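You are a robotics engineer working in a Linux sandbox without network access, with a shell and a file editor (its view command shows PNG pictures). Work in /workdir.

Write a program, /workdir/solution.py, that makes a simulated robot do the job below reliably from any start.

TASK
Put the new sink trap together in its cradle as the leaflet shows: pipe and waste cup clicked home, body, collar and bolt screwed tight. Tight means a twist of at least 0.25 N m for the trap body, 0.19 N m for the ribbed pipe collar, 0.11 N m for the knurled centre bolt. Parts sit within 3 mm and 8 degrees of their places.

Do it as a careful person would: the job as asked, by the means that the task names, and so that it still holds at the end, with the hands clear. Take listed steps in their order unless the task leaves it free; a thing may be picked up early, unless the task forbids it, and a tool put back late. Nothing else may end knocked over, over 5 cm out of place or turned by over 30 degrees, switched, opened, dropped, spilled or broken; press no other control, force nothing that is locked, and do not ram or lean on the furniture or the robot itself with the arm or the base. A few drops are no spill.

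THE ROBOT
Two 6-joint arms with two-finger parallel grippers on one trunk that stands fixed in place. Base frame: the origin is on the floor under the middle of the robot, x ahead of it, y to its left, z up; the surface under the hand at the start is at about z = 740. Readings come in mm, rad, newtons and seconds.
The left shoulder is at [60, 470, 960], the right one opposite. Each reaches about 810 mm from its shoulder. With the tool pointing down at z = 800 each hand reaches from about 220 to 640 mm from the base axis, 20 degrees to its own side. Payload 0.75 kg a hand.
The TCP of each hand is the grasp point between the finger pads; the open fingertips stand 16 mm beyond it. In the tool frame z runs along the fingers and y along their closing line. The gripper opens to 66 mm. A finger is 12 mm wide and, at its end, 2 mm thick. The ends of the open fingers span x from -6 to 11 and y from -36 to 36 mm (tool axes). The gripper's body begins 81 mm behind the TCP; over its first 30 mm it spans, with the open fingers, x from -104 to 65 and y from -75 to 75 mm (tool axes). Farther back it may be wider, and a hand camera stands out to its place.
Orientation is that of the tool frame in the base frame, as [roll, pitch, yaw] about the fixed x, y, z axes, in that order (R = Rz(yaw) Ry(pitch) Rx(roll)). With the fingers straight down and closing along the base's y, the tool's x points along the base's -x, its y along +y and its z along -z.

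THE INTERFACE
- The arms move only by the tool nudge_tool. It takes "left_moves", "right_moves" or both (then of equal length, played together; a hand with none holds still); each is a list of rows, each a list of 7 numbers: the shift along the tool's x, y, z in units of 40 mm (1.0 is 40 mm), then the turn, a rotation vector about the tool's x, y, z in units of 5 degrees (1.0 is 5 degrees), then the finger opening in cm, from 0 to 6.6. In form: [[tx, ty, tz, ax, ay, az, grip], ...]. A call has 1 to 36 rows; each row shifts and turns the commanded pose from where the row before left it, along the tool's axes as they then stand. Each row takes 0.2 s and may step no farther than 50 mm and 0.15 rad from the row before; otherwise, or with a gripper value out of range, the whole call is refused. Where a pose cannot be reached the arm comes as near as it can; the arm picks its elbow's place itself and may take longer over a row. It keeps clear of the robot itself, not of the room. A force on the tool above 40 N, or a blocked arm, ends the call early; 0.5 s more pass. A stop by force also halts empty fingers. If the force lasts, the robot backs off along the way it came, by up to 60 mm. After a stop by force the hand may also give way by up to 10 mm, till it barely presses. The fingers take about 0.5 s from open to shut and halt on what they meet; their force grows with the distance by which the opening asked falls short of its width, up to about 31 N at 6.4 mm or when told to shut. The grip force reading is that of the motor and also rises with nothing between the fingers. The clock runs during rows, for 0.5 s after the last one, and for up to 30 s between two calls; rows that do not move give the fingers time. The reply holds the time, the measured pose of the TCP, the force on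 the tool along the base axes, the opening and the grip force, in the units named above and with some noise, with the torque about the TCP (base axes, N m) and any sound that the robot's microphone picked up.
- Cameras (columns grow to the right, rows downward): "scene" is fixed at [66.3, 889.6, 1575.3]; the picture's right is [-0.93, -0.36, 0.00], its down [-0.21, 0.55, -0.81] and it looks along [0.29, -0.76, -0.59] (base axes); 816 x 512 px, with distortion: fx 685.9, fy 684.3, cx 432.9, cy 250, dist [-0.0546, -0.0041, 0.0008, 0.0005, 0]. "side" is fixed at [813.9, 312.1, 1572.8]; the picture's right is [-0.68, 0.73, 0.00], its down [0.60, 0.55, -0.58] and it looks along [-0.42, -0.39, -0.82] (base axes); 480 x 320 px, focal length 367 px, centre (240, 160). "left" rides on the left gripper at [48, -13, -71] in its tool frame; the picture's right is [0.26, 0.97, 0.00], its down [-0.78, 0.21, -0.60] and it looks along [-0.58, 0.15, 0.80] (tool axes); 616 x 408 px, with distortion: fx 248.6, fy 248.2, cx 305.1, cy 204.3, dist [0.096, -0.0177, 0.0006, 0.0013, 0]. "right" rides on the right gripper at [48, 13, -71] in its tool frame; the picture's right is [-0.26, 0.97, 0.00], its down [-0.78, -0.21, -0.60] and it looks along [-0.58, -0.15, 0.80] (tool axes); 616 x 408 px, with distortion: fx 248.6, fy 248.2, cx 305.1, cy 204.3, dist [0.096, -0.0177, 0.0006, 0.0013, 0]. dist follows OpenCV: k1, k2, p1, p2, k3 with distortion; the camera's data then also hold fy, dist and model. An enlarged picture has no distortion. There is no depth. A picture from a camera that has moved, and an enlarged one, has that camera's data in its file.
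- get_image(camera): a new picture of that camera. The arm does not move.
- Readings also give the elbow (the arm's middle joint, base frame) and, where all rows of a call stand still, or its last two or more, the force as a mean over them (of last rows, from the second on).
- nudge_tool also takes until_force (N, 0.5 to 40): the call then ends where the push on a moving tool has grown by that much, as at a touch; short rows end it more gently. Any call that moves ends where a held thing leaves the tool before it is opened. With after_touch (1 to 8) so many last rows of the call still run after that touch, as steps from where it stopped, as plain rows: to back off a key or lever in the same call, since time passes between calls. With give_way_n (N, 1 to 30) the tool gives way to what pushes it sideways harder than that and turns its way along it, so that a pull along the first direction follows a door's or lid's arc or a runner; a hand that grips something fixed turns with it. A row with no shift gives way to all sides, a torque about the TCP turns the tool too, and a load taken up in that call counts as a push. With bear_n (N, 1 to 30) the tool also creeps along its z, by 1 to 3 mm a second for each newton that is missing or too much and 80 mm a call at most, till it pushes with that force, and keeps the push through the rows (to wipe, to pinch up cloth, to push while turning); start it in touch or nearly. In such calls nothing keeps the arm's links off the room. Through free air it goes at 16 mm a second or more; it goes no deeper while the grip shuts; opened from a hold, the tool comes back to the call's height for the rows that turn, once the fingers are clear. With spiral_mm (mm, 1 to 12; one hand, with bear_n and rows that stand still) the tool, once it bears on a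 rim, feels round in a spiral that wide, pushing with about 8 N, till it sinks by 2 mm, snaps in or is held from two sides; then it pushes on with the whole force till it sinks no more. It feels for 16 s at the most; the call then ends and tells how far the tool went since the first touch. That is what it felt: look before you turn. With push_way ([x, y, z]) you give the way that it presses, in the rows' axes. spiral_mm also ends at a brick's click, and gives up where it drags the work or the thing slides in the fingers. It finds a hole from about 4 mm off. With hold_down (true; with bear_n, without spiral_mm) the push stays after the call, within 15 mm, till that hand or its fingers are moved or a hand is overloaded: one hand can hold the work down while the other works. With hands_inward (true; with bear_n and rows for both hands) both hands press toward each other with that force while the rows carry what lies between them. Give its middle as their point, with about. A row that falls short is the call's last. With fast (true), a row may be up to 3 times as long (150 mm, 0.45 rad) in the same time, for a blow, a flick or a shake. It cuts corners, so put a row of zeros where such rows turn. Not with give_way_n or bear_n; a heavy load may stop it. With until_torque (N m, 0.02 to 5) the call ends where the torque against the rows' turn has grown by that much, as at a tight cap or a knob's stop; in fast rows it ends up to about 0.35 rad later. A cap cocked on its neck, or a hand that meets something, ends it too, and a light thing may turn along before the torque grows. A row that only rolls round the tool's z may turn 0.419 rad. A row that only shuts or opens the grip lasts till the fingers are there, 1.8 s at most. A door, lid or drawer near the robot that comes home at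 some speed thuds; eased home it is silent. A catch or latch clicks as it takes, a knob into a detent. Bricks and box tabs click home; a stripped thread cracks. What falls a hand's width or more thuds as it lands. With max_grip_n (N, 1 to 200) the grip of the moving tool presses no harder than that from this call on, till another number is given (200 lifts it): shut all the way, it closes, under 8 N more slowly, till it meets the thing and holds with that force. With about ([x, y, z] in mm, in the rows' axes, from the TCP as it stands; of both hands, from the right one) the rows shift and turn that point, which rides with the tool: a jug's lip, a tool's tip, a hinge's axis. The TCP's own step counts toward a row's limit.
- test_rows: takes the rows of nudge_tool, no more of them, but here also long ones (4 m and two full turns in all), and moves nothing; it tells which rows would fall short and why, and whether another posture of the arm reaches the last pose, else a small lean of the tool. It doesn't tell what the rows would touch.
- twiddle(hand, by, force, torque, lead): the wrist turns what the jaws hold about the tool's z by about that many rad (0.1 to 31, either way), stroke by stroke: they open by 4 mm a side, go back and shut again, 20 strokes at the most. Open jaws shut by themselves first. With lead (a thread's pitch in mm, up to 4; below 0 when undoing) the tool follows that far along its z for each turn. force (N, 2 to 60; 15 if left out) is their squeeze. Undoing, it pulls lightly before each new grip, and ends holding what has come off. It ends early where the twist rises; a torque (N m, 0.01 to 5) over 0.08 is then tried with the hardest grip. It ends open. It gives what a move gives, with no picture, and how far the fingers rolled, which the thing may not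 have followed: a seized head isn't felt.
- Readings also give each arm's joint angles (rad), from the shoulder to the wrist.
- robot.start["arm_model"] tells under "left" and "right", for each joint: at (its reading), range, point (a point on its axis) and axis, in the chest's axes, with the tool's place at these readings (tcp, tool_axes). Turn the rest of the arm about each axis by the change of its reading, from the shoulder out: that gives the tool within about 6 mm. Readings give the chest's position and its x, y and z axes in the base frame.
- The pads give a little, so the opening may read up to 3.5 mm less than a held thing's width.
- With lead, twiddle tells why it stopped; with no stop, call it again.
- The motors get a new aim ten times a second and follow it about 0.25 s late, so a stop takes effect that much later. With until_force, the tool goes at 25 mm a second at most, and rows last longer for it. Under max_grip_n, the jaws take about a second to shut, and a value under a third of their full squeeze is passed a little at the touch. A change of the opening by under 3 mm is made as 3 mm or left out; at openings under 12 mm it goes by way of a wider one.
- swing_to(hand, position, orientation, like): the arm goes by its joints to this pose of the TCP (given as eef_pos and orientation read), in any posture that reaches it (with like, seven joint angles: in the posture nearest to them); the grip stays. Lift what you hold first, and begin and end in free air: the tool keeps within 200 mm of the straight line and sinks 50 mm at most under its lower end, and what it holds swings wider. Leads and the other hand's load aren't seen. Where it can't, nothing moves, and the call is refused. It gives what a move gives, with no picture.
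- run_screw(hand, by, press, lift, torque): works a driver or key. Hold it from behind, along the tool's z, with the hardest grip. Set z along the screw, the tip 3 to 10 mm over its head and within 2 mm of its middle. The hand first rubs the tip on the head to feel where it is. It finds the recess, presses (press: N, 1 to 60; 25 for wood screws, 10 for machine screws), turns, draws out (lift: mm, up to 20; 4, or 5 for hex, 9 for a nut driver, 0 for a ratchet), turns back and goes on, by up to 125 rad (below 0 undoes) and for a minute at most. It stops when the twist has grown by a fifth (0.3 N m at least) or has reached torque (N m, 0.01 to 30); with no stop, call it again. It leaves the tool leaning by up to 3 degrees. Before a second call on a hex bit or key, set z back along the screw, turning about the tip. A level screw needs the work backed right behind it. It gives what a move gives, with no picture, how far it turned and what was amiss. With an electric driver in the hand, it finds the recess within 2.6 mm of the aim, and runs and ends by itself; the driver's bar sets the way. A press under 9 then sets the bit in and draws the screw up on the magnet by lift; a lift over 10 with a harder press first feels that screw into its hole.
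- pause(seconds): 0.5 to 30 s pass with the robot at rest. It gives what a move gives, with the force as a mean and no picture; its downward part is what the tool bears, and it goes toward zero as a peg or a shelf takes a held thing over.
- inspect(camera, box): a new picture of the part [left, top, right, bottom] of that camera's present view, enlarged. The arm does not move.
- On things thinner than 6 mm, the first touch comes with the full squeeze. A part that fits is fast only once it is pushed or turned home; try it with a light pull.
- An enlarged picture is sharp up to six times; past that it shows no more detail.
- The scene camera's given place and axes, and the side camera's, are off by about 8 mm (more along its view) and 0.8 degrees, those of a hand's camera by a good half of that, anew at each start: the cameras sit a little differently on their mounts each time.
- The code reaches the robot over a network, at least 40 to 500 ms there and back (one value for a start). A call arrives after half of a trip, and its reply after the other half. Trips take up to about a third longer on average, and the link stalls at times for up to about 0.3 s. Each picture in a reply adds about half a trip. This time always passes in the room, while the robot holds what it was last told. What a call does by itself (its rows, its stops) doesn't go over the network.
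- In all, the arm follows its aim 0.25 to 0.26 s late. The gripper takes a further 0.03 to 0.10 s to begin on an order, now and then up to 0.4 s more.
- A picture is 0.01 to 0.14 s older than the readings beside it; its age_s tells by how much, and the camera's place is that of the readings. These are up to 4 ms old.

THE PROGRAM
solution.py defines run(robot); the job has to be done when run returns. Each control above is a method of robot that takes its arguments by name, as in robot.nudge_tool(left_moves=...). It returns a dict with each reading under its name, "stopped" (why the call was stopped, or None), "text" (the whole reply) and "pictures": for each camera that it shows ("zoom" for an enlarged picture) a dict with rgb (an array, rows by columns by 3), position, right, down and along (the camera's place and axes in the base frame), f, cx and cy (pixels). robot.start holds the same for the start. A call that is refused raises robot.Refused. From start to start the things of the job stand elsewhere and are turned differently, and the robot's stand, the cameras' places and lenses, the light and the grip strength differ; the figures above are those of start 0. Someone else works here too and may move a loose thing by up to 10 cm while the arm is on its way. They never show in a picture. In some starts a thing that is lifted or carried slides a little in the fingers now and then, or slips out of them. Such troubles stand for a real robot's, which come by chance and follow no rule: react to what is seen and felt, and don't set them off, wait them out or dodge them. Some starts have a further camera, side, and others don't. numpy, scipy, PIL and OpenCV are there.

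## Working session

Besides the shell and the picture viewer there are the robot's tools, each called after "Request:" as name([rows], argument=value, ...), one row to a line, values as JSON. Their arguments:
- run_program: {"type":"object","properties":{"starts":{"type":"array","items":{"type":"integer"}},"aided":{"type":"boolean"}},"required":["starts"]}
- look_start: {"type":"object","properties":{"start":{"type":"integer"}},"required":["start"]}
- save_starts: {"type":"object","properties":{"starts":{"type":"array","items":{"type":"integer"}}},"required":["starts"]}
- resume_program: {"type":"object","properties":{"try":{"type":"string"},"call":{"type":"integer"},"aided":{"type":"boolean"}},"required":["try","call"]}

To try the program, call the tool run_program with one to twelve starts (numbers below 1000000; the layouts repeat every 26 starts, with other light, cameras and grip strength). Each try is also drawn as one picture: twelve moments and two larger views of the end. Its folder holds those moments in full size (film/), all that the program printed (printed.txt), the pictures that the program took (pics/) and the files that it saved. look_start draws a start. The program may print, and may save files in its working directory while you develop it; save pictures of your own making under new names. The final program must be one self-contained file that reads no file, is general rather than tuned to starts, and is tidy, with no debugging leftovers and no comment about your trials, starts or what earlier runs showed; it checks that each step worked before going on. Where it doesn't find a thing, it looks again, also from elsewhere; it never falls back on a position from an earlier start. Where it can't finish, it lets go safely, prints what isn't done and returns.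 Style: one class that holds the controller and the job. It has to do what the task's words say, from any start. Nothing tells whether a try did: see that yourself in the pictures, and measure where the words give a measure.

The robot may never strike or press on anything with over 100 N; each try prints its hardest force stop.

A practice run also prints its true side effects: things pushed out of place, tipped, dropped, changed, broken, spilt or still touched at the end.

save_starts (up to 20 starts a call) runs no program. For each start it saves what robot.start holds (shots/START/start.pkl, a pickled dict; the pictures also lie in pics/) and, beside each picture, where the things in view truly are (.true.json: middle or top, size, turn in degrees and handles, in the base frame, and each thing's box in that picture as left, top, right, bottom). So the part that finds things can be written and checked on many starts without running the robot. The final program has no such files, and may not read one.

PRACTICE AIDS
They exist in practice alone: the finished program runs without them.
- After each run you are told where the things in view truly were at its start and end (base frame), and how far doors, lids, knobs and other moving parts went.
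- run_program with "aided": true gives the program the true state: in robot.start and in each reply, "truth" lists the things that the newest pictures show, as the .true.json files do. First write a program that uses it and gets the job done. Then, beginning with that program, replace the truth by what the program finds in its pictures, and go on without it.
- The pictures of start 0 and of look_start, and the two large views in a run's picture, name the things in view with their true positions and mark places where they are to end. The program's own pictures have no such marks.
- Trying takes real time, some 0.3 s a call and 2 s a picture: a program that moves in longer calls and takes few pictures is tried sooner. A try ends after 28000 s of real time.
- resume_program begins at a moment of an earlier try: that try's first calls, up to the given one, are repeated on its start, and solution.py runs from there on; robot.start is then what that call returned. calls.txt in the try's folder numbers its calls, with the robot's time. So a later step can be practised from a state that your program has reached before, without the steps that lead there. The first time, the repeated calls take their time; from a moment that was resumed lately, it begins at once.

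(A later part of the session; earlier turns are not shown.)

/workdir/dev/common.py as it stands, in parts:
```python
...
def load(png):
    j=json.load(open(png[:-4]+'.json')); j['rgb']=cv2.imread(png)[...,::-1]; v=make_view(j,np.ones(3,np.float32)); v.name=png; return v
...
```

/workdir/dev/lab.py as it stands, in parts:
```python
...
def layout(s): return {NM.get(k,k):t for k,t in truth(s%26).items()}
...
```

```bash
cd /workdir; cat dev/lab.py dev/common.py dev/t_scan.py dev/t_plan.py dev/last.sh; cat solution.py
```

```text
"""Development helpers: a subclass with logging."""
from common import *
import re,traceback
NM={'red bowl seal':'seal','blue pipe washer':'washer','black waste gasket':'gasket','trap bowl':'trap','trap body':'body','tail pipe':'pipe','ribbed pipe collar':'collar','waste cup':'cup','waste flange':'flange','knurled centre bolt':'bolt','domed stopper':'stopper','teal trap board':'board'}
def layout(s): return {NM.get(k,k):t for k,t in truth(s%26).items()}
class Lab(TrapFitter):
    n=0; pictures=True; calls=0
    def log(self,*a): print('%4d %5.0f'%(self.calls,self.reply['t']),*a,flush=True)
    def rel(self,T): return carry(inverse(self.frames['board']),T[:3,3]).round(1)
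    def compare(self,view,name):
        self.last=f=super().compare(view,name); return f
    def see(self,view,name,*a,**k):
        ok=super().see(view,name,*a,**k); f=self.last; T=self.where(name)
        self.log('  see' if ok else '  MISS',name,view.camera,'%.2f n%d st%.1f'%(f.score,f.count,f.strain),'at',T[:3,3].round(1) if name=='board' else self.rel(T),'tilt',(T[:2,2]/DEG).round(1),'yaw %.1f'%(heading(T[:3,0])/DEG) if name in('body','board','trap') else '','#%d'%(self.n+1))
        self.shot(view,[name],('' if ok else 'MISS ')+name); return ok
    def shot(self,view,names,text=''):
        self.n+=1
        if not self.pictures: return
        self.orient(view); im=draw(view,[placed(self.solids[n],self.seen_at(n,view)) for n in names],self.in_the_way(view,names[0]),text=' '*12+text,spacing=7)
        cv2.imwrite('dbg_%03d.jpg'%self.n,im)
    def take_in(self,reply):
        super().take_in(reply)
        if reply is not self.robot.start:
            self.calls+=1; extra=[l for l in reply['text'].split('\n') if l and not l.startswith(('left_','right_','t:','chest','left joints','right joints','stops so far'))]
            if extra: self.log('  !',*extra)
    def look(self,*a,**k):
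        self.calls+=1; return super().look(*a,**k)
    def state(self):
        d={k:v for k,v in vars(self).items() if k not in('robot','last')}
        for v in d['first_views'].values(): v.cache={}
        return d
    def save(self,path,**more): pickle.dump(dict(self.state(),**more),open(path,'wb'))
    @classmethod
    def resume(cls,robot,path):
        L=cls.__new__(cls); vars(L).update(pickle.load(open(path,'rb'))); L.robot=robot or Record(start=None); return L
import sys,json,glob,pickle,os,time
import numpy as np, cv2
sys.path.insert(0,'/workdir/dev')
from sheet import sheet
def load_src(g):
    text=''.join(open(f).read() for f in sorted(glob.glob('/workdir/src/*.py')))
    path='/tmp/all_src_%d.py'%os.getuid()
    if not os.path.exists(path) or open(path).read()!=text: open(path,'w').write(text)
    exec(compile(text,path,'exec'),g)
load_src(globals())
np.set_printoptions(precision=2,suppress=True,linewidth=160)
def load(png):
    j=json.load(open(png[:-4]+'.json')); j['rgb']=cv2.imread(png)[...,::-1]; v=make_view(j,np.ones(3,np.float32)); v.name=png; return v
def truth(s):
    d={}
    for f in glob.glob(f'/workdir/shots/{s}/pics/*.true.json'):
        for t in json.load(open(f))['things']: d[t['name']]=t
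    return d
def draw(v,groups,others=(),scale=1,text='',spacing=4):
    im=cv2.resize(v.rgb[...,::-1].clip(0,255).astype(np.uint8),None,fx=scale,fy=scale,interpolation=cv2.INTER_CUBIC)
    cols=[(255,0,255),(0,255,0),(0,160,255),(255,255,0),(0,0,255),(255,100,0),(0,255,255)]
    for k,s in enumerate(groups):
        e=outline(s,v,spacing,others)
        for p in e.pixels: cv2.circle(im,tuple(int(x*16) for x in (p+.5)*scale-.5),14,cols[k%7],-1,cv2.LINE_AA,4)
    if text: cv2.putText(im,text,(4,16),0,.5,(0,255,255),1)
    return im
CAMN={h:pose([48,-12.8*s,-71],Rotation.from_matrix(np.array([[.256*s,.967,0],[-.776,.205*s,-.597],[-.577,.153*s,.802]]).T).as_matrix()) for h,s in(('left',1),('right',-1))}
import sys; sys.path.insert(0,'/workdir/dev')
from lab import *
class T(Lab):
    def log(self,*a): pass
    def try_out(self,name,at,views):
        r=super().try_out(name,at,views); self.tr.append('%.2f@%d/T%d'%(r.score,norm((carry(r.pose,SHAPES[name][0].middle)-self.P)[:2]),lean(r.pose)/DEG)); return r
for s in map(int,sys.argv[1:]):
    L=T.resume(None,f'/workdir/runs/045_start{s}/overview.pkl'); t=layout(s); L.pictures=False
    for v in L.views: v.rgb=v.rgb.astype(np.float32); L.orient(v)
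    c=np.array(t['board']['centre'])+(45,0,-5)
    spots=carry(L.frames['board'],np.stack(np.meshgrid(np.arange(-240,160,90),np.arange(-450,451,90),0),-1).reshape(-1,3))
    L.assume('trap',L.frames['board'],freedom((3,3,.1),.1)); out=['start %d'%s]
    for v in L.views:
        if in_picture(v,L.frames['trap'][:3,3],40): out.append('%.2f'%L.compare(v,'trap').score); L.see(v,'trap')
    out=[' '.join(out)]
    for name in ("seal","washer","body","cup","pipe","collar","bolt",'gasket','flange','stopper'):
        t0=time.time(); L.tr=[]; L.P=np.array(t[name]['centre'])+L.frames['board'][:3,3]-c
        r=L.make_out(name,L.views,spots); ok=r.score>LIKELY; ok and L.accept(name,r)
        line='  %-8s T%d %.0fs '%(name,t[name]['tilt'],time.time()-t0)+' '.join(L.tr[:3]+["..",str(len(L.tr)),"best %.2f"%r.score])
        if ok:
            F=L.frames[name]; e=(carry(F,SHAPES[name][0].middle)+(14.5*F[:3,0] if name=='body' else 0)-L.P)
            line+=' => err %s tilt %.0f'%(e.round(0),lean(F)/DEG)+(' dyaw %.0f'%(wrap(heading(F[:3,0])-t[name]['yaw']*DEG)/DEG) if name=='body' else '')
            if norm(e)<7 and abs(lean(F)/DEG-t[name]['tilt'])<4 and len(L.tr)==1 and name!='body': out[0]+=' %s %s'%(name[:3],L.tr[0][:4]); continue
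        else: line+=' NOT FOUND'
        out.append(line)
    print('\n'.join(out),flush=True)
from lab import *
def setup(s):
    L=Lab.resume(None,'/workdir/runs/045_start0/overview.pkl'); t=layout(s); del L.views
    for h in HANDS: L.frames[h,'base']=SHOULDERS[h]; L.arms[h].offsets*=0; L.frames[h,'tip']=np.eye(4)
    c=np.array(t['board']['centre'])+(45,0,-5); L.frames['board']=pose(c); L.frames['trap']=pose(c)
    for n in SHAPES:
        P=np.array(t[n]['centre'],float); l=P-c; tl=t[n]['tilt']*DEG; yaw=t[n]['yaw']*DEG*(n=='body')
        out=np.array([-1,0,0.]) if l[0]<-205 and abs(l[1])<355 else np.array([0,np.sign(l[1]),0.])
        if tl>1: out=np.array([-.8,.6,0]) if n=='body' else np.array([float(x) for x in os.environ.get('CUP','1 0 0').split()])
        R=turn(np.cross(Z,out)*tl*(tl>.05))@turn(yaw*Z)
        L.frames[n]=pose(P,R)@pose(-SHAPES[n][0].middle-(14.5*X if n=='body' else 0))
        if tl<.05: L.frames[n][2,3]=759 if n in RAILS else 750
    return L
def show(L,n,p):
    if not np.isfinite(p.cost): return 'NONE'
    return '%s %.1f t%d'%(p.hand[0],p.cost,round((np.pi-lean(p.grip))/DEG)*(1 if p.grip[2,0]<=0 else -1))+(' via(%d,%d%s)'%(*L.rel(p.stop)[:2],' lying' if lean(p.stop)>.5 else '') if p.stop is not None else '')
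if __name__=='__main__':
  for s in map(int,sys.argv[1:]):
    L=setup(s); out=[]; t0=time.time()
    for n in PARTS:
        p=L.plan(n); o='%s %s'%(n[:3],show(L,n,p))
        if p.cost>6:
            q=L.plan(n,ignored=[k for k in PARTS if k!=n])
            if q.cost<p.cost-1.5: o+=' [free: %s]'%show(L,n,q)
        if PARTS[n].pitch or n in CLICKED:
            c,h,G=L.sweep(n,L.obstacles([n])); o+=' {%s}'%('%s %.1f t%d %d'%(h[0],c,round((np.pi-lean(G[0]))/DEG),7.5*(len(G)-1)) if h else 'NONE')
        out.append(o); del L.frames[n]
        L.solids['trap']=L.solids['trap']+placed(SHAPES[n],pose(PARTS[n].seat*Z,turn(SPOUT*Z)))
    print(s,'%.0fs'%(time.time()-t0),' | '.join(out),flush=True)
#!/bin/bash
# usage: last.sh cols width  -> sheet of the newest run's dbg pictures
d=$(ls -d /workdir/runs/* | tail -1); python /workdir/dev/sheet.py /tmp/s.jpg ${1:-4} ${2:-420} $d/dbg_*.jpg; echo $d; tail -${3:-1} $d/calls.txt
import sys; sys.path.insert(0,'/workdir/dev')
from lab import *
def run(robot):
    L=Lab(robot); L.pictures=False; L.log=lambda *a:0
    L.find_board()
    views=L.overview(62*DEG); del L.log
    for v in views: v.cache={}; v.rgb=v.rgb.astype(np.float16)
    L.save('overview.pkl',views=views)
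```

```bash
cd /workdir; cat old/lab1.py
```

```text
"""Development helpers: an aided subclass with logging."""
from common import *
from t_kin0 import NM
class Lab(TrapFitter):
    def __init__(self,robot):
        self.n=0; self.truth={}
        super().__init__(robot)
        self.note_truth(robot.start)
    def note_truth(self,r):
        for t in r.get('truth') or []: self.truth[NM.get(t['name'],t['name'])]=t
    def seed(self,s=None):
        tr={NM.get(k,k):t for k,t in truth(s).items()} if s is not None else {}
        tr.update(self.truth)
        c=tr['teal trap board']['centre']; self.board=pose((c[0]+45,c[1],750))
        for n in SHAPES:
            t=tr[n]
            if t['tilt']>3: 
                self.assume(n,pose((*t['centre'][:2],t['centre'][2]-7)),freedom(4,12,0)); continue
            T=pose([*t['centre'][:2],759 if n in RAILS else 750],turn(Z*t['yaw']*DEG*(n=='body')))
            self.assume(n,T@pose((-14.5,0,0)) if n=='body' else T,freedom((.5,.5,.1),.1,2*(n=='body')))
        flat=[n for n in SHAPES if tr[n]['tilt']<=3]
        for c,v in self.first_views.items():
            for k in range(2):
                P=self.doubt.copy(); r=self.see_board(v,flat,.35)
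                if k==0: self.doubt=P
            print('register',c,'%.2f'%r.score,end='; ')
    def shot(self,view,names,text=''):
        self.orient(view); im=draw(view,[placed(self.shape(n),self.seen_at(n,view)) for n in names],self.in_the_way(view,names),text=text,spacing=7)
        self.n+=1; cv2.imwrite('dbg_%03d.jpg'%self.n,im)
    def state(self): return {k:v for k,v in vars(self).items() if k not in('robot',)}
    def plan(self,h,name,tilt=None):
        a,b=self.pick_costs(h,name,self.frames[name]),self.fit_costs(h,name)
        c=a.min(1)+b.min(1)+.5*(TILTS-.6)**2; i=np.argmin(c) if tilt is None else np.argmin(abs(TILTS-tilt*DEG))
        print('plan',h,name,'tilt %d'%round(TILTS[i]/DEG),'costs',a.min(1)[i].round(2),b.min(1)[i].round(2),'az',AZIMUTHS[a[i].argmin()]/DEG,AZIMUTHS[b[i].argmin()]/DEG)
        G=self.grips(name)[i]; return G[a[i].argmin()],G[b[i].argmin()]
    def pts(self,name): return carry(self.where(name),outer_points(SHAPES[name]))
    def loosen(self,name,shift,tilt,spin=0):
        s=self.slots[name]; self.doubt[s,s]+=freedom(shift,tilt,spin)**2
    def rep(self,v,name,tag='',least=.45):
        r=self.see(v,name,least); T=self.where(name)
        print('  see',name,tag,v.camera,'%.2f n%d st%.1f'%(r.score,r.count,r.strain),'at',(T[:3,3]-self.board[:3,3]).round(1),'tilt',(T[:2,2]/DEG).round(1),'yaw %.0f'%(heading(T[:3,0])/DEG) if name=='body' else '')
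        return r
    def near(self,h,name,G):
        self.arms[h].opening=min(OPEN,PARTS[name].width+16)
        self.travel(h,self.stand_off(self.frames[name]@G),rest=2)
        self.loosen(name,(1,1,.1),.1)
        v=self.look(h,self.pts(name)); self.rep(v,name,'near'); self.shot(v,[name],'near')
        T=self.frames[name]@G; self.glide(h,T,8,rest=2); self.settle(h,T,1.2)
    def hold(self,h,name,shift=1.5,tilt=3):
        self.assume(name,inverse(self.tool(h))@self.frames[name],freedom(shift,tilt,3*(name=='body'))); self.arms[h].held=name
    def drop(self,h,shift=1.5,tilt=3):
        name=self.arms[h].held; T=self.where(name); self.arms[h].held=None; self.assume(name,T,freedom(shift,tilt,3*(name=='body')))
    def say(self,h,tag=''):
        r=self.reply; extra=[l for l in r['text'].split('\n') if not l.startswith(('left_','right_','t:','chest','left joints','right joints'))]
        print('  >',tag,'t',r['t'],'gap',r[h+'_finger_gap'],'gf',r[h+'_grip_force'],'F',r[h+'_contact_force'],'Tq',r[h+'_ft_torque'],'tcp',(self.tool(h)[:3,3]-self.board[:3,3]).round(1),*extra)
    def park(self,h): self.travel(h,pose((280,400*(1 if h=='left' else -1),1030))@tool_axes(0,.1),relax=True)
    def watch(self,h,P,dist=230,elev=12):
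        """put the camera of hand h where it sees P from the side"""
        az=AZIMUTHS[:,None]; tl=np.array([30,40,50])*DEG; R=tool_axes(az,tl)
        eye=P-dist*np.stack([np.cos(az)*np.cos(elev*DEG),np.sin(az)*np.cos(elev*DEG),-np.sin(elev*DEG)+0*az],-1)
        T=shifted(R,eye-(R@self.arms[h].mount)[...,:3,3]); c=self.awkwardness(h,T,66,self.obstacles())+(wrap(az-heading(P-SHOULDERS[h][:3,3])))**2+(tl-(54-elev-16)*DEG)**2*3
        self.travel(h,T[np.unravel_index(c.argmin(),c.shape)],relax=True)
    def save(self,tag): pickle.dump(self.state(),open(f'/workdir/dev/state_{tag}.pkl','wb')); print('saved',tag,self.reply['t'])
    @classmethod
    def resume(cls,robot,tag):
        L=cls.__new__(cls); vars(L).update(pickle.load(open(f'/workdir/dev/state_{tag}.pkl','rb'))); L.robot=robot; return L
    def both(self,cam,names,text='',least=.45):
        v=self.look(cam,np.concatenate([self.pts(n) for n in names]))
        r=[self.rep(v,n,text,least) for n in names]; self.shot(v,names,text); return r
    def pick(self,h,name,G,force=200):
        self.near(h,name,G); self.set_fingers(h,0,force); self.hold(h,name); self.say(h,'shut')
        self.glide(h,shifted(self.tool(h),30*Z)); self.both(h,[name],'lift')
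    def goal(self,h,at,az):
        F=self.frames[self.arms[h].held]; T=at@inverse(F)
        return turned(T,wrap(az-heading(T[:3,2]))*at[:3,2],at[:3,3])
    def arc(self,h,name,at,tilt=None,gap=None):
        G=at@self.grips(name); G=turned(G,-heading(at[:3,0])*Z,at[:3,3])
        c=self.awkwardness(h,G,gap or min(66,PARTS[name].width+14),self.obstacles([name]))
        k=np.argsort(wrap(AZIMUTHS-heading(at[:3,3]-SHOULDERS[h][:3,3])))
        for i in range(len(TILTS)):
            ok=np.isfinite(c[i,k])
            if ok.any(): print('   tilt %2d'%round(TILTS[i]/DEG),''.join('.' if not np.isfinite(x) else str(min(9,int(x*2))) for x in c[i,k]),'from az %.0f'%(wrap(AZIMUTHS[k[0]])/DEG))
    def lower(self,h,to,press,step=2,**o):
        T=self.tool(h); P=straight(T,to,step); P=np.concatenate([P,P[-1:],P[-1:],P[-1:],P[-1:]]); pr=np.r_[np.zeros(len(P)-4),press/3,press*2/3,press,press]
        return self.bear(h,P,pr,**o)
    def swing_about(self,h,name,angle,press,pitch=3,step=6,**o):
        T=self.tool(h); at=self.where(name); n=int(abs(angle)/step)+1; a=np.r_[0,np.linspace(0,angle,n+1)[1:]]
        P=np.array([shifted(turned(T,x*DEG*Z,at[:3,3]),pitch*x/360*Z) for x in a])
        return self.bear(h,P,press,**o)
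    def regrip(self,h,name,az,tilt,force=200):
        """open, swing back to az, shut"""
        arm=self.arms[h]; at=self.where(name); self.bear(h,self.tool(h)[None],0); self.drop(h,1,1.5)
        self.set_fingers(h,PARTS[name].width+14); T=self.tool(h)
        a0=heading(T[:3,2]); t0=np.pi-lean(T); n=int(abs(wrap(az-a0))/DEG/7)+1; p=PARTS[name]
        P=pose(at[:3,3]+p.height*Z)@tool_axes(a0+np.linspace(0,wrap(az-a0),n+1)[1:],np.linspace(t0,tilt,n+1)[1:])@pose((-3,0,-p.depth))
        arm.aim=arm.q+slack(arm.q,arm.sides); self.follow(h,self.posture(h,P),rest=2)
    def stroke(self,h,name,angle,press,parts,limit,pitch=3,**o):
        T=self.tool(h); at=self.where(name); log=[]; self.bear(h,T[None],press)
        for a in np.array_split(np.linspace(0,angle,int(abs(angle)/6)+2)[1:],parts):
            ok=self.bear(h,np.array([shifted(turned(T,x*DEG*Z,at[:3,3]),pitch*x/360*Z) for x in a]),press,**o)
            log.append(self.reply[h+'_ft_torque'][2])
            if not ok or 'ound' in self.reply['text']: self.say(h)
            if log[-1]>limit or not ok: break
        print('  stroke %.0f'%(wrap(heading(self.tool(h)[:3,2])-heading(T[:3,2]))/DEG),log,end=' '); return log[-1]>limit
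    def screw(self,h,o,name,base,hi,lo,tilt,limit,pitch=3,press=4,force=200,fine=0,most=20,look=3):
        """the part sits on its thread's start, held; anchored on base's axis"""
        arm=self.arms[h]; p=PARTS[name]; z=self.where(name)[2,3]; yaw=heading(self.where(name)[:3,0]); total=0
        for k in range(most):
            axis=lambda: np.r_[carry(self.frames[base],(0,0,z-self.frames[base][2,3]))[:2],z]
            self.bear(h,self.tool(h)[None],0); arm.held=None; self.set_fingers(h,p.width+14)
            self.assume(name,pose(axis(),turn(yaw*Z)),freedom((.7,.7,1),.4,15*(name=='body')))
            T=self.tool(h); a0=heading(T[:3,2]); t0=np.pi-lean(T); n=int(abs(wrap(hi*DEG-a0))/DEG/7)+1
            P=pose(axis()+p.height*Z)@tool_axes(a0+np.linspace(0,wrap(hi*DEG-a0),n+1)[1:],np.linspace(t0,tilt*DEG,n+1)[1:])@pose((-3,0,-p.depth))
            arm.aim=arm.q+slack(arm.q,arm.sides); self.follow(h,self.posture(h,P),rest=2)
            if k%look==0 or (k and tight):
                self.loosen(base,(.5,.5,.1),.1); r=self.both(o,[base,name])[1]
                if r.good: z=self.frames[name][2,3]; yaw=heading(self.frames[name][:3,0])
            if k and tight: return True
            self.set_fingers(h,0,force); T=self.tool(h); log=[]; self.bear(h,T[None],press); at=axis()
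            for a in np.array_split(np.linspace(0,lo-hi,int(abs(lo-hi)/5)+2)[1:],6 if k>=fine else 1):
                ok=self.bear(h,np.array([shifted(turned(T,x*DEG*Z,at),pitch*x/360*Z) for x in a]),press)
                log.append(self.reply[h+'_ft_torque'][2])
                if not ok or 'ound' in self.reply['text']: self.say(h)
                tight=log[-1]>limit
                if tight or not ok: break
            d=wrap(heading(self.tool(h)[:3,2])-heading(T[:3,2])); yaw+=d; z+=pitch*d/2/np.pi; total+=d
            print('  stroke %d total %.0f'%(k,total/DEG),log,'gap',arm.gap,'dz %.1f'%(self.tool(h)[2,3]-T[2,3]))
    def top(self,base,h): return pose(carry(self.frames[base],(0,0,h)))
    def bring(self,h,o,name,base,hgt,az,above=10):
        self.travel(h,self.goal(h,self.top(base,hgt+above+8),az),rest=2); self.loosen(base,(.5,.5,.1),.1); self.loosen(name,1,3)
        self.both(h,[name,base]); self.both(o,[name,base])
        print(' settled',self.settle(h,self.goal(h,self.top(base,hgt+3),az),.7,6),(self.where(name)[:3,3]-self.top(base,hgt)[:3,3]).round(1))
    def push(self,h,name,forces):
        for f in forces:
            T=self.tool(h); self.bear(h,np.array([T,T,T]),f); self.say(h,'push %d part z %.1f'%(f,self.where(name)[2,3]-750))
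    def let_go(self,h,name,extra=14):
        self.bear(h,np.array([self.tool(h)]*2),0); self.drop(h,1,1.5); self.set_fingers(h,min(66,self.arms[h].gap+extra)); arm=self.arms[h]; arm.aim=arm.q+slack(arm.q,0)
        self.glide(h,self.stand_off(self.tool(h)))
    def press(self,h,name,forces,sink=1.5):
        T=shifted(self.tool(h),-sink*Z)
        for f in forces:
            self.bear(h,np.array([T,T]),f); self.say(h,'push %d part z %.1f'%(f,self.where(name)[2,3]-750))
            if 'heard' in self.reply['text']: break
        self.bear(h,np.array([T,T]),np.array([f/2,1]))
```

View /workdir/start0/pics/000_scene.png

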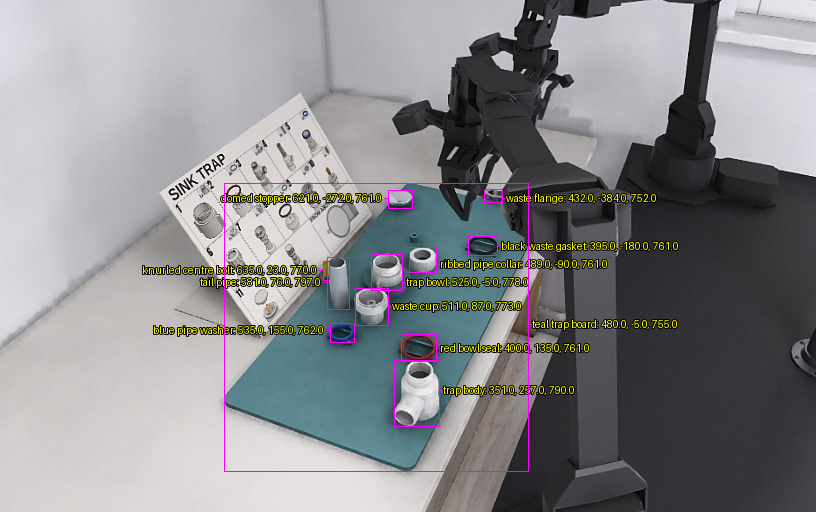

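```bash
cd /workdir; cat dev/bundle.py; ls runs | wc -l; du -sh runs; df -h /workdir | tail -1; for s in 0 3 6 17 19 20; do python - <<EOF
import sys; sys.path.insert(0,'dev')
from lab import *
t=layout($s); c=np.array(t['board']['centre'])+(45,0,-5)
print($s,c.round(0),{n:tuple((np.array(t[n]['centre'])-c).round(0).astype(int).tolist()) for n in SHAPES})
EOF
done
```

```text
from common import *
def bundle(fn,p,psig,groups,iters=8,widths=(.9,.7,.5,.4,.3,.25,.2,.2),verbose=True,spacing=1.2):
    """groups: Record(pose,loose,centre,views=[(view,arg)],others)"""
    p=np.array(p,float); p0=p.copy(); psig=np.array(psig,float)*np.ones(len(p)); free=np.nonzero(psig>0)[0]
    for g in groups:
        if not hasattr(g,'base'): g.base=g.pose; 
        g.about=carry(g.base,g.centre)
        g.state=np.linalg.lstsq(g.loose,np.r_[carry(g.pose,g.centre)-g.about,turn_vector(g.pose[:3,:3]@g.base[:3,:3].T)],rcond=1e-6)[0]
    for it in range(iters):
        w=widths[min(it,len(widths)-1)]; n=len(free); N=n+6*len(groups)
        H=np.eye(N); b=np.r_[-(p-p0)[free]/psig[free],np.concatenate([-g.state for g in groups])]
        for gi,g in enumerate(groups):
            g.pose=moved(g.base,g.loose@g.state,g.about); pivot=carry(g.pose,g.centre); sc=[]; rs=[]
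            for v,arg in g.views:
                oth=getattr(v,'others',())
                size=pixel_size(v,getattr(g,'near',pivot)); e=outline(placed(fn(p,arg),g.pose),v,spacing,oth)
                if len(e.points)<5: continue
                J=np.zeros((len(e.points),n))
                for k,i in enumerate(free):
                    for eps in (1e-4,-1e-4,1e-6,-1e-6):
                        q=p.copy(); q[i]+=eps; e2=outline(placed(fn(q,arg),g.pose),v,spacing,oth)
                        if len(e2.points)==len(e.points) and np.abs(e2.points-e.points).max()<.05:
                            J[:,k]=((e2.pixels-e.pixels)*e.across).sum(1)/eps*psig[i]; break
                step=max(.8,.55*w/size); st,sl=edge_strength(v,e,step,6)
                l,m,r=sl[:,:-2],sl[:,1:-1],sl[:,2:]; peak=(m>=l)&(m>r)
                where=np.arange(-5,6)+np.where(peak,(l-r)/np.minimum(2*(l-2*m+r),-1e-6),0)
                votes=peak*st[:,1:-1]*np.sqrt(m/(sl.max(1,keepdims=True)+1e-6))*np.exp(-.5*(where/1.6)**2); pk=votes.argmax(1); rows=np.arange(len(pk))
                t=votes[rows,pk]; d=where[rows,pk]
                A=np.c_[J,(motion(v,e,pivot)*e.across[...,None]).sum(1)@g.loose]/step
                idx=np.r_[np.arange(n),n+6*gi+np.arange(6)]
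                H[np.ix_(idx,idx)]+=A.T@(A*t[:,None]); b[idx]+=A.T@(t*d)
                sc.append(t.mean()); rs.append(np.sqrt((t*d*d).sum()/t.sum())*step)
            g.score=np.mean(sc); g.rms=np.mean(rs)
        x=np.linalg.solve(H,b); p[free]+=x[:n]*psig[free]
        for gi,g in enumerate(groups): g.state=g.state+x[n+6*gi:n+6*gi+6]; g.pose=moved(g.base,g.loose@g.state,g.about)
    sd=np.zeros(len(p)); sd[free]=np.sqrt(np.diag(np.linalg.inv(H))[:n])*psig[free]
    if verbose: print('p',p,'\nsd',sd,'\nscore',np.array([g.score for g in groups]),'\nrms',np.array([g.rms for g in groups]))
    return p
73
1.7G	runs
/dev/vda        252G  6.4G   75G   8% /
0 [525.  -5. 750.] {'seal': (-125, 140, 11), 'body': (-174, 262, 40), 'pipe': (56, 81, 47), 'washer': (10, 160, 12), 'collar': (-36, -85, 11), 'cup': (-14, 92, 23), 'gasket': (-130, -175, 11), 'flange': (-93, -379, 2), 'bolt': (110, 28, 20), 'stopper': (96, -267, 11)}
3 [525.  -5. 750.] {'seal': (-125, 140, 11), 'body': (-62, 336, 40), 'pipe': (39, 327, 47), 'washer': (10, 160, 12), 'collar': (-219, -225, 9), 'cup': (-107, -269, 23), 'gasket': (-130, -175, 11), 'flange': (-14, -239, 7), 'bolt': (91, -10, 20), 'stopper': (68, -297, 11)}
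6 [ 525. -105.  750.] {'seal': (-125, 140, 11), 'body': (-100, 416, 16), 'pipe': (73, 224, 47), 'washer': (10, 160, 12), 'collar': (-184, 11, 11), 'cup': (-141, -103, 23), 'gasket': (-130, -175, 11), 'flange': (-68, -273, 7), 'bolt': (90, -135, 20), 'stopper': (88, -1, 11)}
17 [ 475. -155.  750.] {'seal': (-125, 140, 11), 'body': (-41, 337, 40), 'pipe': (79, 122, 47), 'washer': (10, 160, 12), 'collar': (-89, 61, 11), 'cup': (-191, 234, 23), 'gasket': (-130, -175, 11), 'flange': (-84, -381, 1), 'bolt': (82, 53, 20), 'stopper': (41, -176, 11)}
19 [525.  95. 750.] {'seal': (-125, 140, 11), 'body': (-189, 245, 40), 'pipe': (61, 35, 47), 'washer': (10, 160, 12), 'collar': (-99, -17, 11), 'cup': (-5, -329, 23), 'gasket': (-130, -175, 11), 'flange': (-122, -311, 7), 'bolt': (51, -50, 20), 'stopper': (97, -196, 11)}
20 [525.  45. 750.] {'seal': (-125, 140, 11), 'body': (-194, 256, 40), 'pipe': (64, 158, 47), 'washer': (10, 160, 12), 'collar': (-47, 312, 11), 'cup': (-85, -53, 23), 'gasket': (-130, -175, 11), 'flange': (-98, -310, 7), 'bolt': (73, -29, 20), 'stopper': (10, -213, 11)}
```

```bash
cd /workdir/runs; for d in $(ls | head -42); do echo "$d: $(grep -c . $d/printed.txt) $(grep -o -m1 'saved [a-z0-9]*' $d/printed.txt | head -1)"; done | tr '\n' ';'; echo; grep -l "stroke" */printed.txt
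```

```text
003_start0: 2 ;004_start2: 0 ;005_start0: 71 ;006_start0: 41 ;007_start0: 11 ;008_start1: 0 ;008_start10: 0 ;008_start15: 0 ;008_start5: 0 ;009_start0: 0 ;009_start15: 0 ;010_start0: 19 ;010_start15: 19 ;010_start31: 19 ;011_start0: 24 ;011_start15: 24 ;012_start0: 27 saved seal0;013_start0: 28 saved seal1;014_start0: 23 saved seal1;015_start0: 20 saved seal2;016_start0: 19 saved seal4;017_start0: 21 ;018_start0: 24 saved body0;019_start0: 28 saved body3;020_start0: 30 saved body3;021_start0: 28 saved body4;022_start0: 34 saved body4;023_start0: 23 saved pipe0;024_start0: 7 saved pipe1;025_start0: 32 saved pipe2;026_start0: 30 saved washer2;027_start0: 34 saved washer0;028_start0: 6 ;028_start1: 6 ;028_start5: 6 ;029_start0: 6 ;029_start5: 6 ;030_start0: 22 ;031_start0: 51 saved washer0;032_start0: 36 saved collar2;033_start0: 32 saved cup0;034_start0: 18 ;
018_start0/printed.txt
019_start0/printed.txt
021_start0/printed.txt
022_start0/printed.txt
032_start0/printed.txt
```

```bash
cd /workdir/runs; cut -c1-190 022_start0/printed.txt | tail -16; echo; cut -c1-190 032_start0/printed.txt | tail -14; echo; cut -c1-200 026_start0/printed.txt | head -14; echo;  cut -c1-200 027_start0/printed.txt | head -20
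```

```text
  stroke 6 total -552 [0.09] gap 40.0 dz -0.1
  stroke 7 total -631 [0.11] gap 39.7 dz 0.3
  stroke 8 total -711 [0.06] gap 40.0 dz -0.4
  see bowl  right 0.84 n64 st0.8 at [-1.  -1.   0.3] tilt [ 0.2 -0.4] 
  see body  right 0.58 n267 st1.1 at [-1.  -1.3 47.6] tilt [-0.   0.2] yaw 141
  stroke 9 total -789 [0.09] gap 39.7 dz 0.2
  stroke 10 total -868 [0.08] gap 40.0 dz 0.3
  stroke 11 total -947 [0.1] gap 39.7 dz 0.3
  see bowl  right 0.90 n68 st1.3 at [-0.7 -1.4  0.4] tilt [ 0.3 -0.4] 
  see body  right 0.70 n345 st0.9 at [-0.6 -1.2 45.6] tilt [ 0.1 -0.2] yaw -95
  stroke 12 total -1027 [0.07, 0.08, 0.04, 0.06, 0.05, 0.08] gap 40.0 dz 0.4
  stroke 13 total -1106 [0.08, 0.05, 0.06, 0.04, 0.05, 0.06] gap 39.7 dz -0.1
  stroke 14 total -1133 [0.36, 0.77] gap 39.7 dz 0.7
  see bowl  right 0.88 n82 st0.2 at [-0.8 -1.7  0.4] tilt [ 0.3 -0.4] 
  see body  right 0.61 n247 st0.5 at [-0.7 -1.8 44.4] tilt [-0.1  0.1] yaw 79
saved body4 290.9

  stroke 7 total -634 [0.09] gap 50.5 dz -0.7
  stroke 8 total -713 [0.11, 0.07, 0.07, 0.08, 0.05, 0.08] gap 50.8 dz -0.8
  see body  left 0.76 n344 st17.7 at [-0.3 -1.9 43.7] tilt [0.1 0. ] yaw 97
  see collar  left 0.89 n118 st1.7 at [ -0.8  -1.4 115.6] tilt [-0.1  0.1] 
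  stroke 9 total -793 [0.11, 0.1, 0.04, 0.09, 0.1, 0.09] gap 50.5 dz -0.4
  stroke 10 total -872 [0.1, 0.06, 0.03, 0.09, 0.14, 0.1] gap 50.8 dz -0.7
  stroke 11 total -951 [0.07, 0.08, 0.06, 0.08, 0.06, 0.07] gap 50.2 dz -0.8
  see body  left 0.78 n337 st4.0 at [-0.1 -1.3 43.7] tilt [0.1 0. ] yaw 97
  see collar  left 0.85 n123 st3.5 at [ -0.3  -1.1 113.3] tilt [-0.1  0.1] 
  stroke 12 total -1031 [0.09, 0.08, 0.07, 0.08, 0.08, 0.09] gap 51.0 dz -0.8
  stroke 13 total -1073 [0.07, 0.23, 0.37] gap 50.2 dz -0.2
  see body  left 0.77 n327 st5.5 at [-0.2 -2.  43.7] tilt [0.1 0. ] yaw 97
  see collar  left 0.89 n110 st1.7 at [ -0.6  -1.5 112.5] tilt [-0.1  0.1] 
saved collar2 595.8

  see washer  right 0.44 n133 st1.0 at [  0.2  -0.8 162. ] tilt [0. 0.] 
  see washer  right 0.42 n133 st0.4 at [  0.2  -0.8 162. ] tilt [0. 0.] 
  see washer  right 0.43 n133 st0.3 at [  0.2  -0.8 162. ] tilt [0. 0.] 
  see pipe  left 0.66 n128 st7.5 at [ 0.4 -1.1 74. ] tilt [-0.1  0.2] 
  >  t 395.5 gap 35.1 gf 0.0 F [-4.1, 4.5, -0.6] Tq [-0.04, -0.06, -0.01] tcp [ -2.6   1.9 192.4]
  > tip 162.7 t 397.4 gap 35.1 gf 0.1 F [1.0, -0.9, 1.6] Tq [0.08, 0.09, 0.03] tcp [ -1.4   1.9 180.1]
  see washer  right 0.42 n79 st4.7 at [  0.3  -0.8 152. ] tilt [0. 0.] 
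  > tip 159.0 t 399.6 gap 35.1 gf 0.0 F [0.7, -1.0, 10.1] Tq [0.12, -0.04, 0.01] tcp [ -0.2  -0.8 176.2]
  see washer  right 0.34 n44 st15.0 at [  0.3  -0.9 137. ] tilt [0. 0.] 
  > tip 157.7 t 402.6 gap 35.4 gf 0.1 F [1.1, -1.4, 23.5] Tq [0.52, -0.29, 0.07] tcp [  2.9   0.4 174.9]
  see washer  right 0.03 n56 st0.6 at [  0.3  -0.9 124. ] tilt [0. 0.] 
  see washer  left 0.09 n70 st8.7 at [  0.3  -0.9 124. ] tilt [0. 0.] 
  see pipe  left 0.08 n153 st0.1 at [ 0.4 -1.1 74. ] tilt [-0.1  0.2] 
saved washer2 405.5

plan left washer tilt 35 costs inf 0.92 az 0.0 315.0
  see washer near left 0.70 n168 st3.1 at [  9.2 159.7   9. ] tilt [-0.  0.] 
  >  t 347.1 gap 38.3 gf 2.3 F [-3.4, 2.5, 1.0] Tq [0.08, -0.02, 0.02] tcp [  9.4 159.6  20.6]
  see washer  left 0.82 n160 st0.6 at [  8.3 160.7  14.8] tilt [-0.1 -1.7] 
[ 5.39 -0.01  9.17] 348.1
  see washer  left 0.84 n160 st0.0 at [  8.2 161.1  14.8] tilt [-0.1 -1.7] 
[ 5.39 -0.01  9.17] 349.9
  see washer  left 0.84 n160 st0.0 at [  8.2 161.2  15.2] tilt [-0.1 -1.7] 
[ 5.39 -0.01  9.17] 351.7
  see washer  left 0.72 n166 st0.7 at [  9.3 158.2   9. ] tilt [-0.   0.1] 
  see washer near left 0.70 n168 st0.4 at [  9.  158.2   9. ] tilt [-0.1  0.1] 
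  > shut t 367.5 gap 2.9 gf 7.6 F [1.7, -0.7, 0.4] Tq [-0.08, -0.04, -0.05] tcp [  5.7 176.6  29.3]
  see washer  left 0.34 n110 st5.5 at [  9.  158.2   9. ] tilt [-0.1  0.1] 
  see washer lift left 0.33 n110 st3.4 at [  8.1 157.6  40.3] tilt [-0.2 -0.1] 
[[ -0.82   0.    -0.58   8.96]
 [  0.     1.     0.   -18.42]
 [  0.58   0.    -0.82  18.49]
 [  0.     0.     0.     1.  ]] [-0.6  18.41  2.63]
  >  t 374.4 gap 2.9 gf 8.1 F [4.6, -5.9, 0.7] Tq [0.09, 0.05, -0.01] tcp [ 11.3  14.  210.1]
  see washer  left 0.60 n108 st12.2 at [  5.4  -4.1 185.3] tilt [-1.8  1.5] 
```

```bash
cd /workdir/runs; for r in 018 019 021 022; do echo == $r; grep -E "see body|stroke|heard" ${r}_start0/printed.txt | cut -c1-150 ; done; python - <<'EOF'
import json,glob
for f in glob.glob('/workdir/shots/0/pics/*scene*.true.json'):
    d=json.load(open(f)); print(d.keys())
    for t in d['things']: print({k:v for k,v in t.items() if k!='box'})
EOF
```

```text
== 018
  see body near left 0.48 n259 st11.1 at [-172.6  248.     0. ] tilt [-0.   0.1] yaw 91
  see body lift left 0.57 n284 st0.7 at [-172.   248.7   29.5] tilt [-0.1  0.2] yaw 92
  see body  left 0.54 n284 st2.5 at [-1.7 -0.  66.9] tilt [2.1 0.4] yaw -171
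  see body  right 0.68 n381 st6.3 at [-1.9  0.6 66.9] tilt [1.6 0.5] yaw -171
  see body  right 0.66 n371 st2.6 at [ 0.3  0.1 52.9] tilt [-0.1  0.1] yaw -172
  > stroke 0 t 103.5 gap 39.7 gf 30.7 F [-4.2, 0.4, 4.0] Tq [-0.24, -0.09, 0.06] tcp [ -0.4   2.7 133.2]
  see body  right 0.61 n400 st10.3 at [-0.6  1.7 53. ] tilt [-1.1  0.9] yaw 105
  see body free right 0.56 n288 st5.5 at [-0.   0.2 52.2] tilt [0.1 0.3] yaw 106
  > stroke 1 t 114.3 gap 40.0 gf 30.8 F [-5.4, 0.3, 5.7] Tq [-0.25, 0.01, 0.1] tcp [ -0.4   2.4 133.3]
  see body  right 0.64 n389 st3.2 at [-0.6  0.9 52.3] tilt [-0.7  0.4] yaw 27
  see body free right 0.59 n268 st1.3 at [-0.2  0.2 52. ] tilt [ 0.1 -0. ] yaw 28
  > stroke 2 t 126.1 gap 39.7 gf 30.6 F [-5.8, 0.6, 5.7] Tq [-0.26, -0.02, 0.1] tcp [ -1.4   1.8 131.9]
  see body  right 0.65 n499 st2.7 at [-0.9  1.1 51.6] tilt [-1.2  0. ] yaw -52
  see body free right 0.62 n382 st1.2 at [-0.1  0.6 50.9] tilt [ 0.1 -0.1] yaw -51
== 019
0 turned -79 Tz 0.12   see body free right 0.70 n351 st1.9 at [-0.1  0.9 50.4] tilt [-0.4 -0.3] yaw -131
1 turned -79 Tz 0.08   see body free right 0.52 n262 st7.4 at [ 0.9  0.9 49.5] tilt [-0.1 -0.5] yaw 153
2 turned -79 Tz 0.04   see body free right 0.61 n245 st2.0 at [ 0.   0.7 49.2] tilt [-0.1  0.2] yaw 72
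3 turned -79 Tz 0.09   see body free right 0.68 n278 st4.9 at [ 0.1  1.1 48.6] tilt [ 0. -0.] yaw -5
4 turned -79 Tz 0.08   see body free right 0.71 n352 st5.8 at [ 0.9  1.1 47.7] tilt [-0.1 -0.4] yaw -86
5 turned -79 Tz 0.1   see body free right 0.70 n346 st5.3 at [ 0.3  1.5 46.9] tilt [-0.3 -0.2] yaw -167
6 turned -79 Tz 0.1   see body free right 0.64 n299 st6.8 at [ 1.3  1.  46.5] tilt [-0.2 -0.1] yaw 113
7 turned -79 Tz 0.09   see body free right 0.64 n269 st3.9 at [ 1.   0.6 46. ] tilt [-0.2 -0.3] yaw 36
8 turned -79 Tz 0.08   see body free right 0.67 n264 st2.3 at [ 0.4  1.3 45.4] tilt [0.1 0.1] yaw -43
9 turned -79 Tz 0.09   see body free right 0.71 n378 st2.0 at [ 0.   1.5 44.7] tilt [-0.3 -0.4] yaw -123
10 turned -79 Tz 0.74   see body free right 0.63 n282 st4.6 at [ 1.7  2.2 43.9] tilt [-0.3 -0.5] yaw 178
11 turned -79 Tz 0.56   see body free right 0.31 n217 st0.8 at [ 3.7  6.9 44.4] tilt [-0.9 -1.4] yaw 99
12 turned -79 Tz 0.2   see body free right 0.48 n278 st20.5 at [-1.6  1.6 45.6] tilt [-0.3  0.1] yaw 16
13 turned -79 Tz 0.08   see body free right 0.24 n319 st5.1 at [ 0.7  2.9 45.7] tilt [-1.  -0.9] yaw -65
14 turned -80 Tz 0.16   see body free right 0.11 n342 st6.1 at [-4.3 -4.8 50.7] tilt [-1.8  0.5] yaw -146
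  > stroke 15 tq 0.3 t 301.9 gap 0.0 gf 24.1 F [2.3, -2.7, 1.0] Tq [0.02, 0.08, -0.01] tcp [ -2.7  -4.9 139.4] stopped in row 10 (left hand): the held
15 turned -45 Tz -0.01   see body free right 0.10 n356 st0.5 at [-0.  -6.5 59.7] tilt [-2.4  1.3] yaw 168
  > stroke 16 tq 0.3 t 311.4 gap 0.0 gf 22.7 F [-2.8, 2.6, 2.6] Tq [0.03, -0.06, 0.02] tcp [  6.2  -5.7 130.4]
16 turned -78 Tz 0.02   see body free right 0.03 n300 st0.1 at [ 7.5 -3.1 58.7] tilt [-1.3  1.9] yaw 88
  > stroke 17 tq 0.5 t 321.0 gap 0.0 gf 24.4 F [-0.4, 0.0, 0.4] Tq [-0.04, 0.0, -0.01] tcp [ -8.9   0.2 128.2] stopped in row 7 (left hand): the held 
17 turned -32 Tz -0.01   see body free right 0.07 n233 st2.4 at [  4.8 -11.7  70.3] tilt [-0.4  3.5] yaw 57
  > stroke 18 tq 0.7 t 330.1 gap 0.0 gf 23.0 F [-4.8, 3.2, 0.7] Tq [-0.01, -0.09, 0.02] tcp [  5.4  -0.6 127.3]
18 turned -79 Tz 0.02   see body free right 0.10 n328 st2.1 at [12.  -1.5 57.5] tilt [ 2.  -1.5] yaw -23
  > stroke 19 tq 1.0 t 340.2 gap 0.0 gf 23.7 F [-7.0, 5.0, 0.9] Tq [-0.01, -0.09, 0.03] tcp [ 11.8  16.1 115. ]
19 turned -79 Tz 0.03   see body free right 0.13 n330 st2.6 at [17.5  8.8 43. ] tilt [-2.4 -5.1] yaw -103
  > stroke 20 tq 1.5 t 351.0 gap 0.0 gf 23.7 F [-6.6, 4.5, 0.3] Tq [-0.05, -0.06, 0.04] tcp [ 14.7  23.  105.9]
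20 turned -79 Tz 0.04   see body free right 0.05 n307 st0.2 at [20.  20.2 30.4] tilt [-6.4 -1.4] yaw 176
== 021
  stroke 45 [-0.31]   see body  right 0.09 n397 st2.9 at [ 0.3 -0.  54.9] tilt [0.1 0.3] yaw -126
  stroke 45 [-0.57]   see body  right 0.31 n386 st5.9 at [-2.  -0.3 54.2] tilt [ 0.7 -0.2] yaw -81
  stroke -80 [0.08]   see body free right 0.33 n339 st8.9 at [-0.3  2.2 54.3] tilt [-0.8 -1.9] yaw -162
  stroke -79 [0.1]   see body free right 0.46 n286 st31.6 at [ 0.3  1.3 51.9] tilt [-0.4 -0.8] yaw 137
  stroke -79 [0.08]   see body free right 0.51 n242 st4.6 at [-0.2  1.7 50.8] tilt [-0.1 -0.3] yaw 56
  stroke -78 [0.09]   see body free right 0.39 n282 st4.2 at [ 1.7  3.6 51.5] tilt [-1.7 -1.1] yaw -25
  stroke -78 [0.1]   see body free right 0.30 n363 st39.2 at [ 4.7  5.7 52.4] tilt [-3.1  0.4] yaw -105
  stroke -79 [0.05]   see body free right 0.17 n275 st12.3 at [ 3.5  6.1 52.5] tilt [-1.1  1.8] yaw 174
  stroke -80 [0.09]   see body free right 0.31 n293 st18.8 at [ 4.   6.3 52.3] tilt [0.8 0.3] yaw 93
  stroke -79 [0.11]   see body free right 0.32 n270 st13.1 at [ 3.4  7.1 52.3] tilt [-0.6 -2.1] yaw 12
  stroke -79 [0.09]   see body free right 0.14 n352 st1.9 at [ 4.4  9.2 53.3] tilt [-3.4 -1.1] yaw -69
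  stroke -78 [0.13]   see body free right 0.15 n344 st5.0 at [ 5.8 12.  53.3] tilt [-3.1  1.6] yaw -149
  stroke -79 [0.05]   see body free right 0.28 n272 st10.6 at [ 5.4 12.4 52.6] tilt [-0.5  2. ] yaw 130
  stroke -79 [0.06, 0.04, 0.05, 0.02, 0.1]   see body free right 0.31 n231 st18.0 at [ 4.9 10.9 52.3] tilt [ 0.7 -0.2] yaw 49
  stroke -79 [0.04, 0.06, 0.07, 0.02, 0.11]   see body free right 0.16 n231 st3.2 at [ 6.4 11.3 51.7] tilt [-1.7 -2.3] yaw -32
  stroke -43 [0.04, 0.04, -0.22]   see body free right 0.12 n335 st1.5 at [ 1.6  7.2 49.3] tilt [-2.5 -1.5] yaw -76
  stroke -2 [0.0]   see body free right 0.12 n330 st3.6 at [-1.   6.9 53.8] tilt [-2.  -1.1] yaw -77
  stroke -6 [-0.03]   see body free right 0.12 n375 st1.2 at [-2.8  7.8 59.4] tilt [-0.9 -0.1] yaw -82
  stroke -7 [-0.08]   see body free right 0.12 n361 st2.4 at [-5.8  5.5 65.2] tilt [-0.   1.7] yaw -86
  stroke -7 [-0.02]   see body free right 0.08 n384 st3.8 at [-10.    3.2  69.7] tilt [1.4 3.2] yaw -90
  stroke -80 [0.04, -0.04, 0.0, 0.01, 0.07]   see body free right 0.08 n281 st7.5 at [-9.  11.1 58.7] tilt [ 3.2 -3.5] yaw -170
  stroke -79 [0.01, 0.04, 0.01, 0.02, 0.02]   see body free right 0.08 n288 st1.4 at [-6.9 21.5 48.8] tilt [-3.7 -6.1] yaw 109
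== 022
  see body  right 0.67 n394 st4.2 at [ 0.4  0.1 73.8] tilt [-1.   0.3] yaw 107
  see body  right 0.65 n408 st3.1 at [-1.1 -1.1 53.1] tilt [-0.2 -0.4] yaw 106
  see body  right 0.65 n274 st1.2 at [-1.2 -1.3 53.4] tilt [0.  0.3] yaw 108
  stroke 0 total -79 [0.05] gap 40.0 dz 0.3
  stroke 1 total -158 [0.04] gap 39.7 dz 0.2
  stroke 2 total -236 [0.07] gap 39.7 dz 0.5
  see body  right 0.68 n357 st2.0 at [-0.4 -1.4 51.4] tilt [-0.1 -0.1] yaw -126
  stroke 3 total -315 [0.08] gap 39.7 dz -0.5
  stroke 4 total -394 [0.08] gap 39.7 dz 0.3
  stroke 5 total -473 [0.11] gap 39.7 dz -0.3
  see body  right 0.69 n271 st2.4 at [-0.7 -1.3 49.9] tilt [0.1 0.2] yaw 13
  stroke 6 total -552 [0.09] gap 40.0 dz -0.1
  stroke 7 total -631 [0.11] gap 39.7 dz 0.3
  stroke 8 total -711 [0.06] gap 40.0 dz -0.4
  see body  right 0.58 n267 st1.1 at [-1.  -1.3 47.6] tilt [-0.   0.2] yaw 141
  stroke 9 total -789 [0.09] gap 39.7 dz 0.2
  stroke 10 total -868 [0.08] gap 40.0 dz 0.3
  stroke 11 total -947 [0.1] gap 39.7 dz 0.3
  see body  right 0.70 n345 st0.9 at [-0.6 -1.2 45.6] tilt [ 0.1 -0.2] yaw -95
  stroke 12 total -1027 [0.07, 0.08, 0.04, 0.06, 0.05, 0.08] gap 40.0 dz 0.4
  stroke 13 total -1106 [0.08, 0.05, 0.06, 0.04, 0.05, 0.06] gap 39.7 dz -0.1
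  stroke 14 total -1133 [0.36, 0.77] gap 39.7 dz 0.7
  see body  right 0.61 n247 st0.5 at [-0.7 -1.8 44.4] tilt [-0.1  0.1] yaw 79
dict_keys(['time_s', 'things'])
{'name': 'red bowl seal', 'centre': [400.0, 135.0, 761.0], 'size': [59.0, 59.0, 4.0], 'yaw': -90.0, 'tilt': 0, 'foot_top_z': [759.0, 763.0]}
{'name': 'blue pipe washer', 'centre': [535.0, 155.0, 762.0], 'size': [40.0, 40.0, 7.0], 'yaw': -90.0, 'tilt': 0, 'foot_top_z': [759.0, 766.0]}
{'name': 'black waste gasket', 'centre': [395.0, -180.0, 761.0], 'size': [59.0, 59.0, 5.0], 'yaw': -90.0, 'tilt': 0, 'foot_top_z': [759.0, 764.0]}
{'name': 'waste flange', 'centre': [432.0, -384.0, 752.0], 'size': [60.0, 60.0, 14.0], 'yaw': 83.0, 'tilt': 16, 'foot_top_z': [736.0, 768.0]}
{'name': 'domed stopper', 'centre': [621.0, -272.0, 761.0], 'size': [54.0, 54.0, 22.0], 'yaw': 25.0, 'tilt': 0, 'foot_top_z': [750.0, 772.0]}
{'name': 'trap body', 'centre': [351.0, 257.0, 790.0], 'size': [88.0, 59.0, 80.0], 'yaw': 91.0, 'tilt': 0, 'foot_top_z': [750.0, 830.0]}
{'name': 'tail pipe', 'centre': [581.0, 76.0, 797.0], 'size': [32.0, 32.0, 95.0], 'yaw': -137.0, 'tilt': 0, 'foot_top_z': [750.0, 845.0]}
{'name': 'ribbed pipe collar', 'centre': [489.0, -90.0, 761.0], 'size': [52.0, 52.0, 23.0], 'yaw': -108.0, 'tilt': 0, 'foot_top_z': [750.0, 773.0]}
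{'name': 'waste cup', 'centre': [511.0, 87.0, 773.0], 'size': [58.0, 58.0, 47.0], 'yaw': -76.0, 'tilt': 0, 'foot_top_z': [750.0, 797.0]}
{'name': 'knurled centre bolt', 'centre': [635.0, 23.0, 770.0], 'size': [18.0, 18.0, 40.0], 'yaw': -77.0, 'tilt': 0, 'foot_top_z': [750.0, 790.0]}
{'name': 'trap bowl', 'centre': [525.0, -5.0, 778.0], 'size': [76.0, 58.0, 56.0], 'yaw': -90.0, 'tilt': 0, 'foot_top_z': [750.0, 806.0]}
{'name': 'teal trap board', 'centre': [480.0, -5.0, 755.0], 'size': [720.0, 330.0, 30.0], 'yaw': -90.0, 'tilt': 0, 'foot_top_z': [740.0, 770.0]}
```

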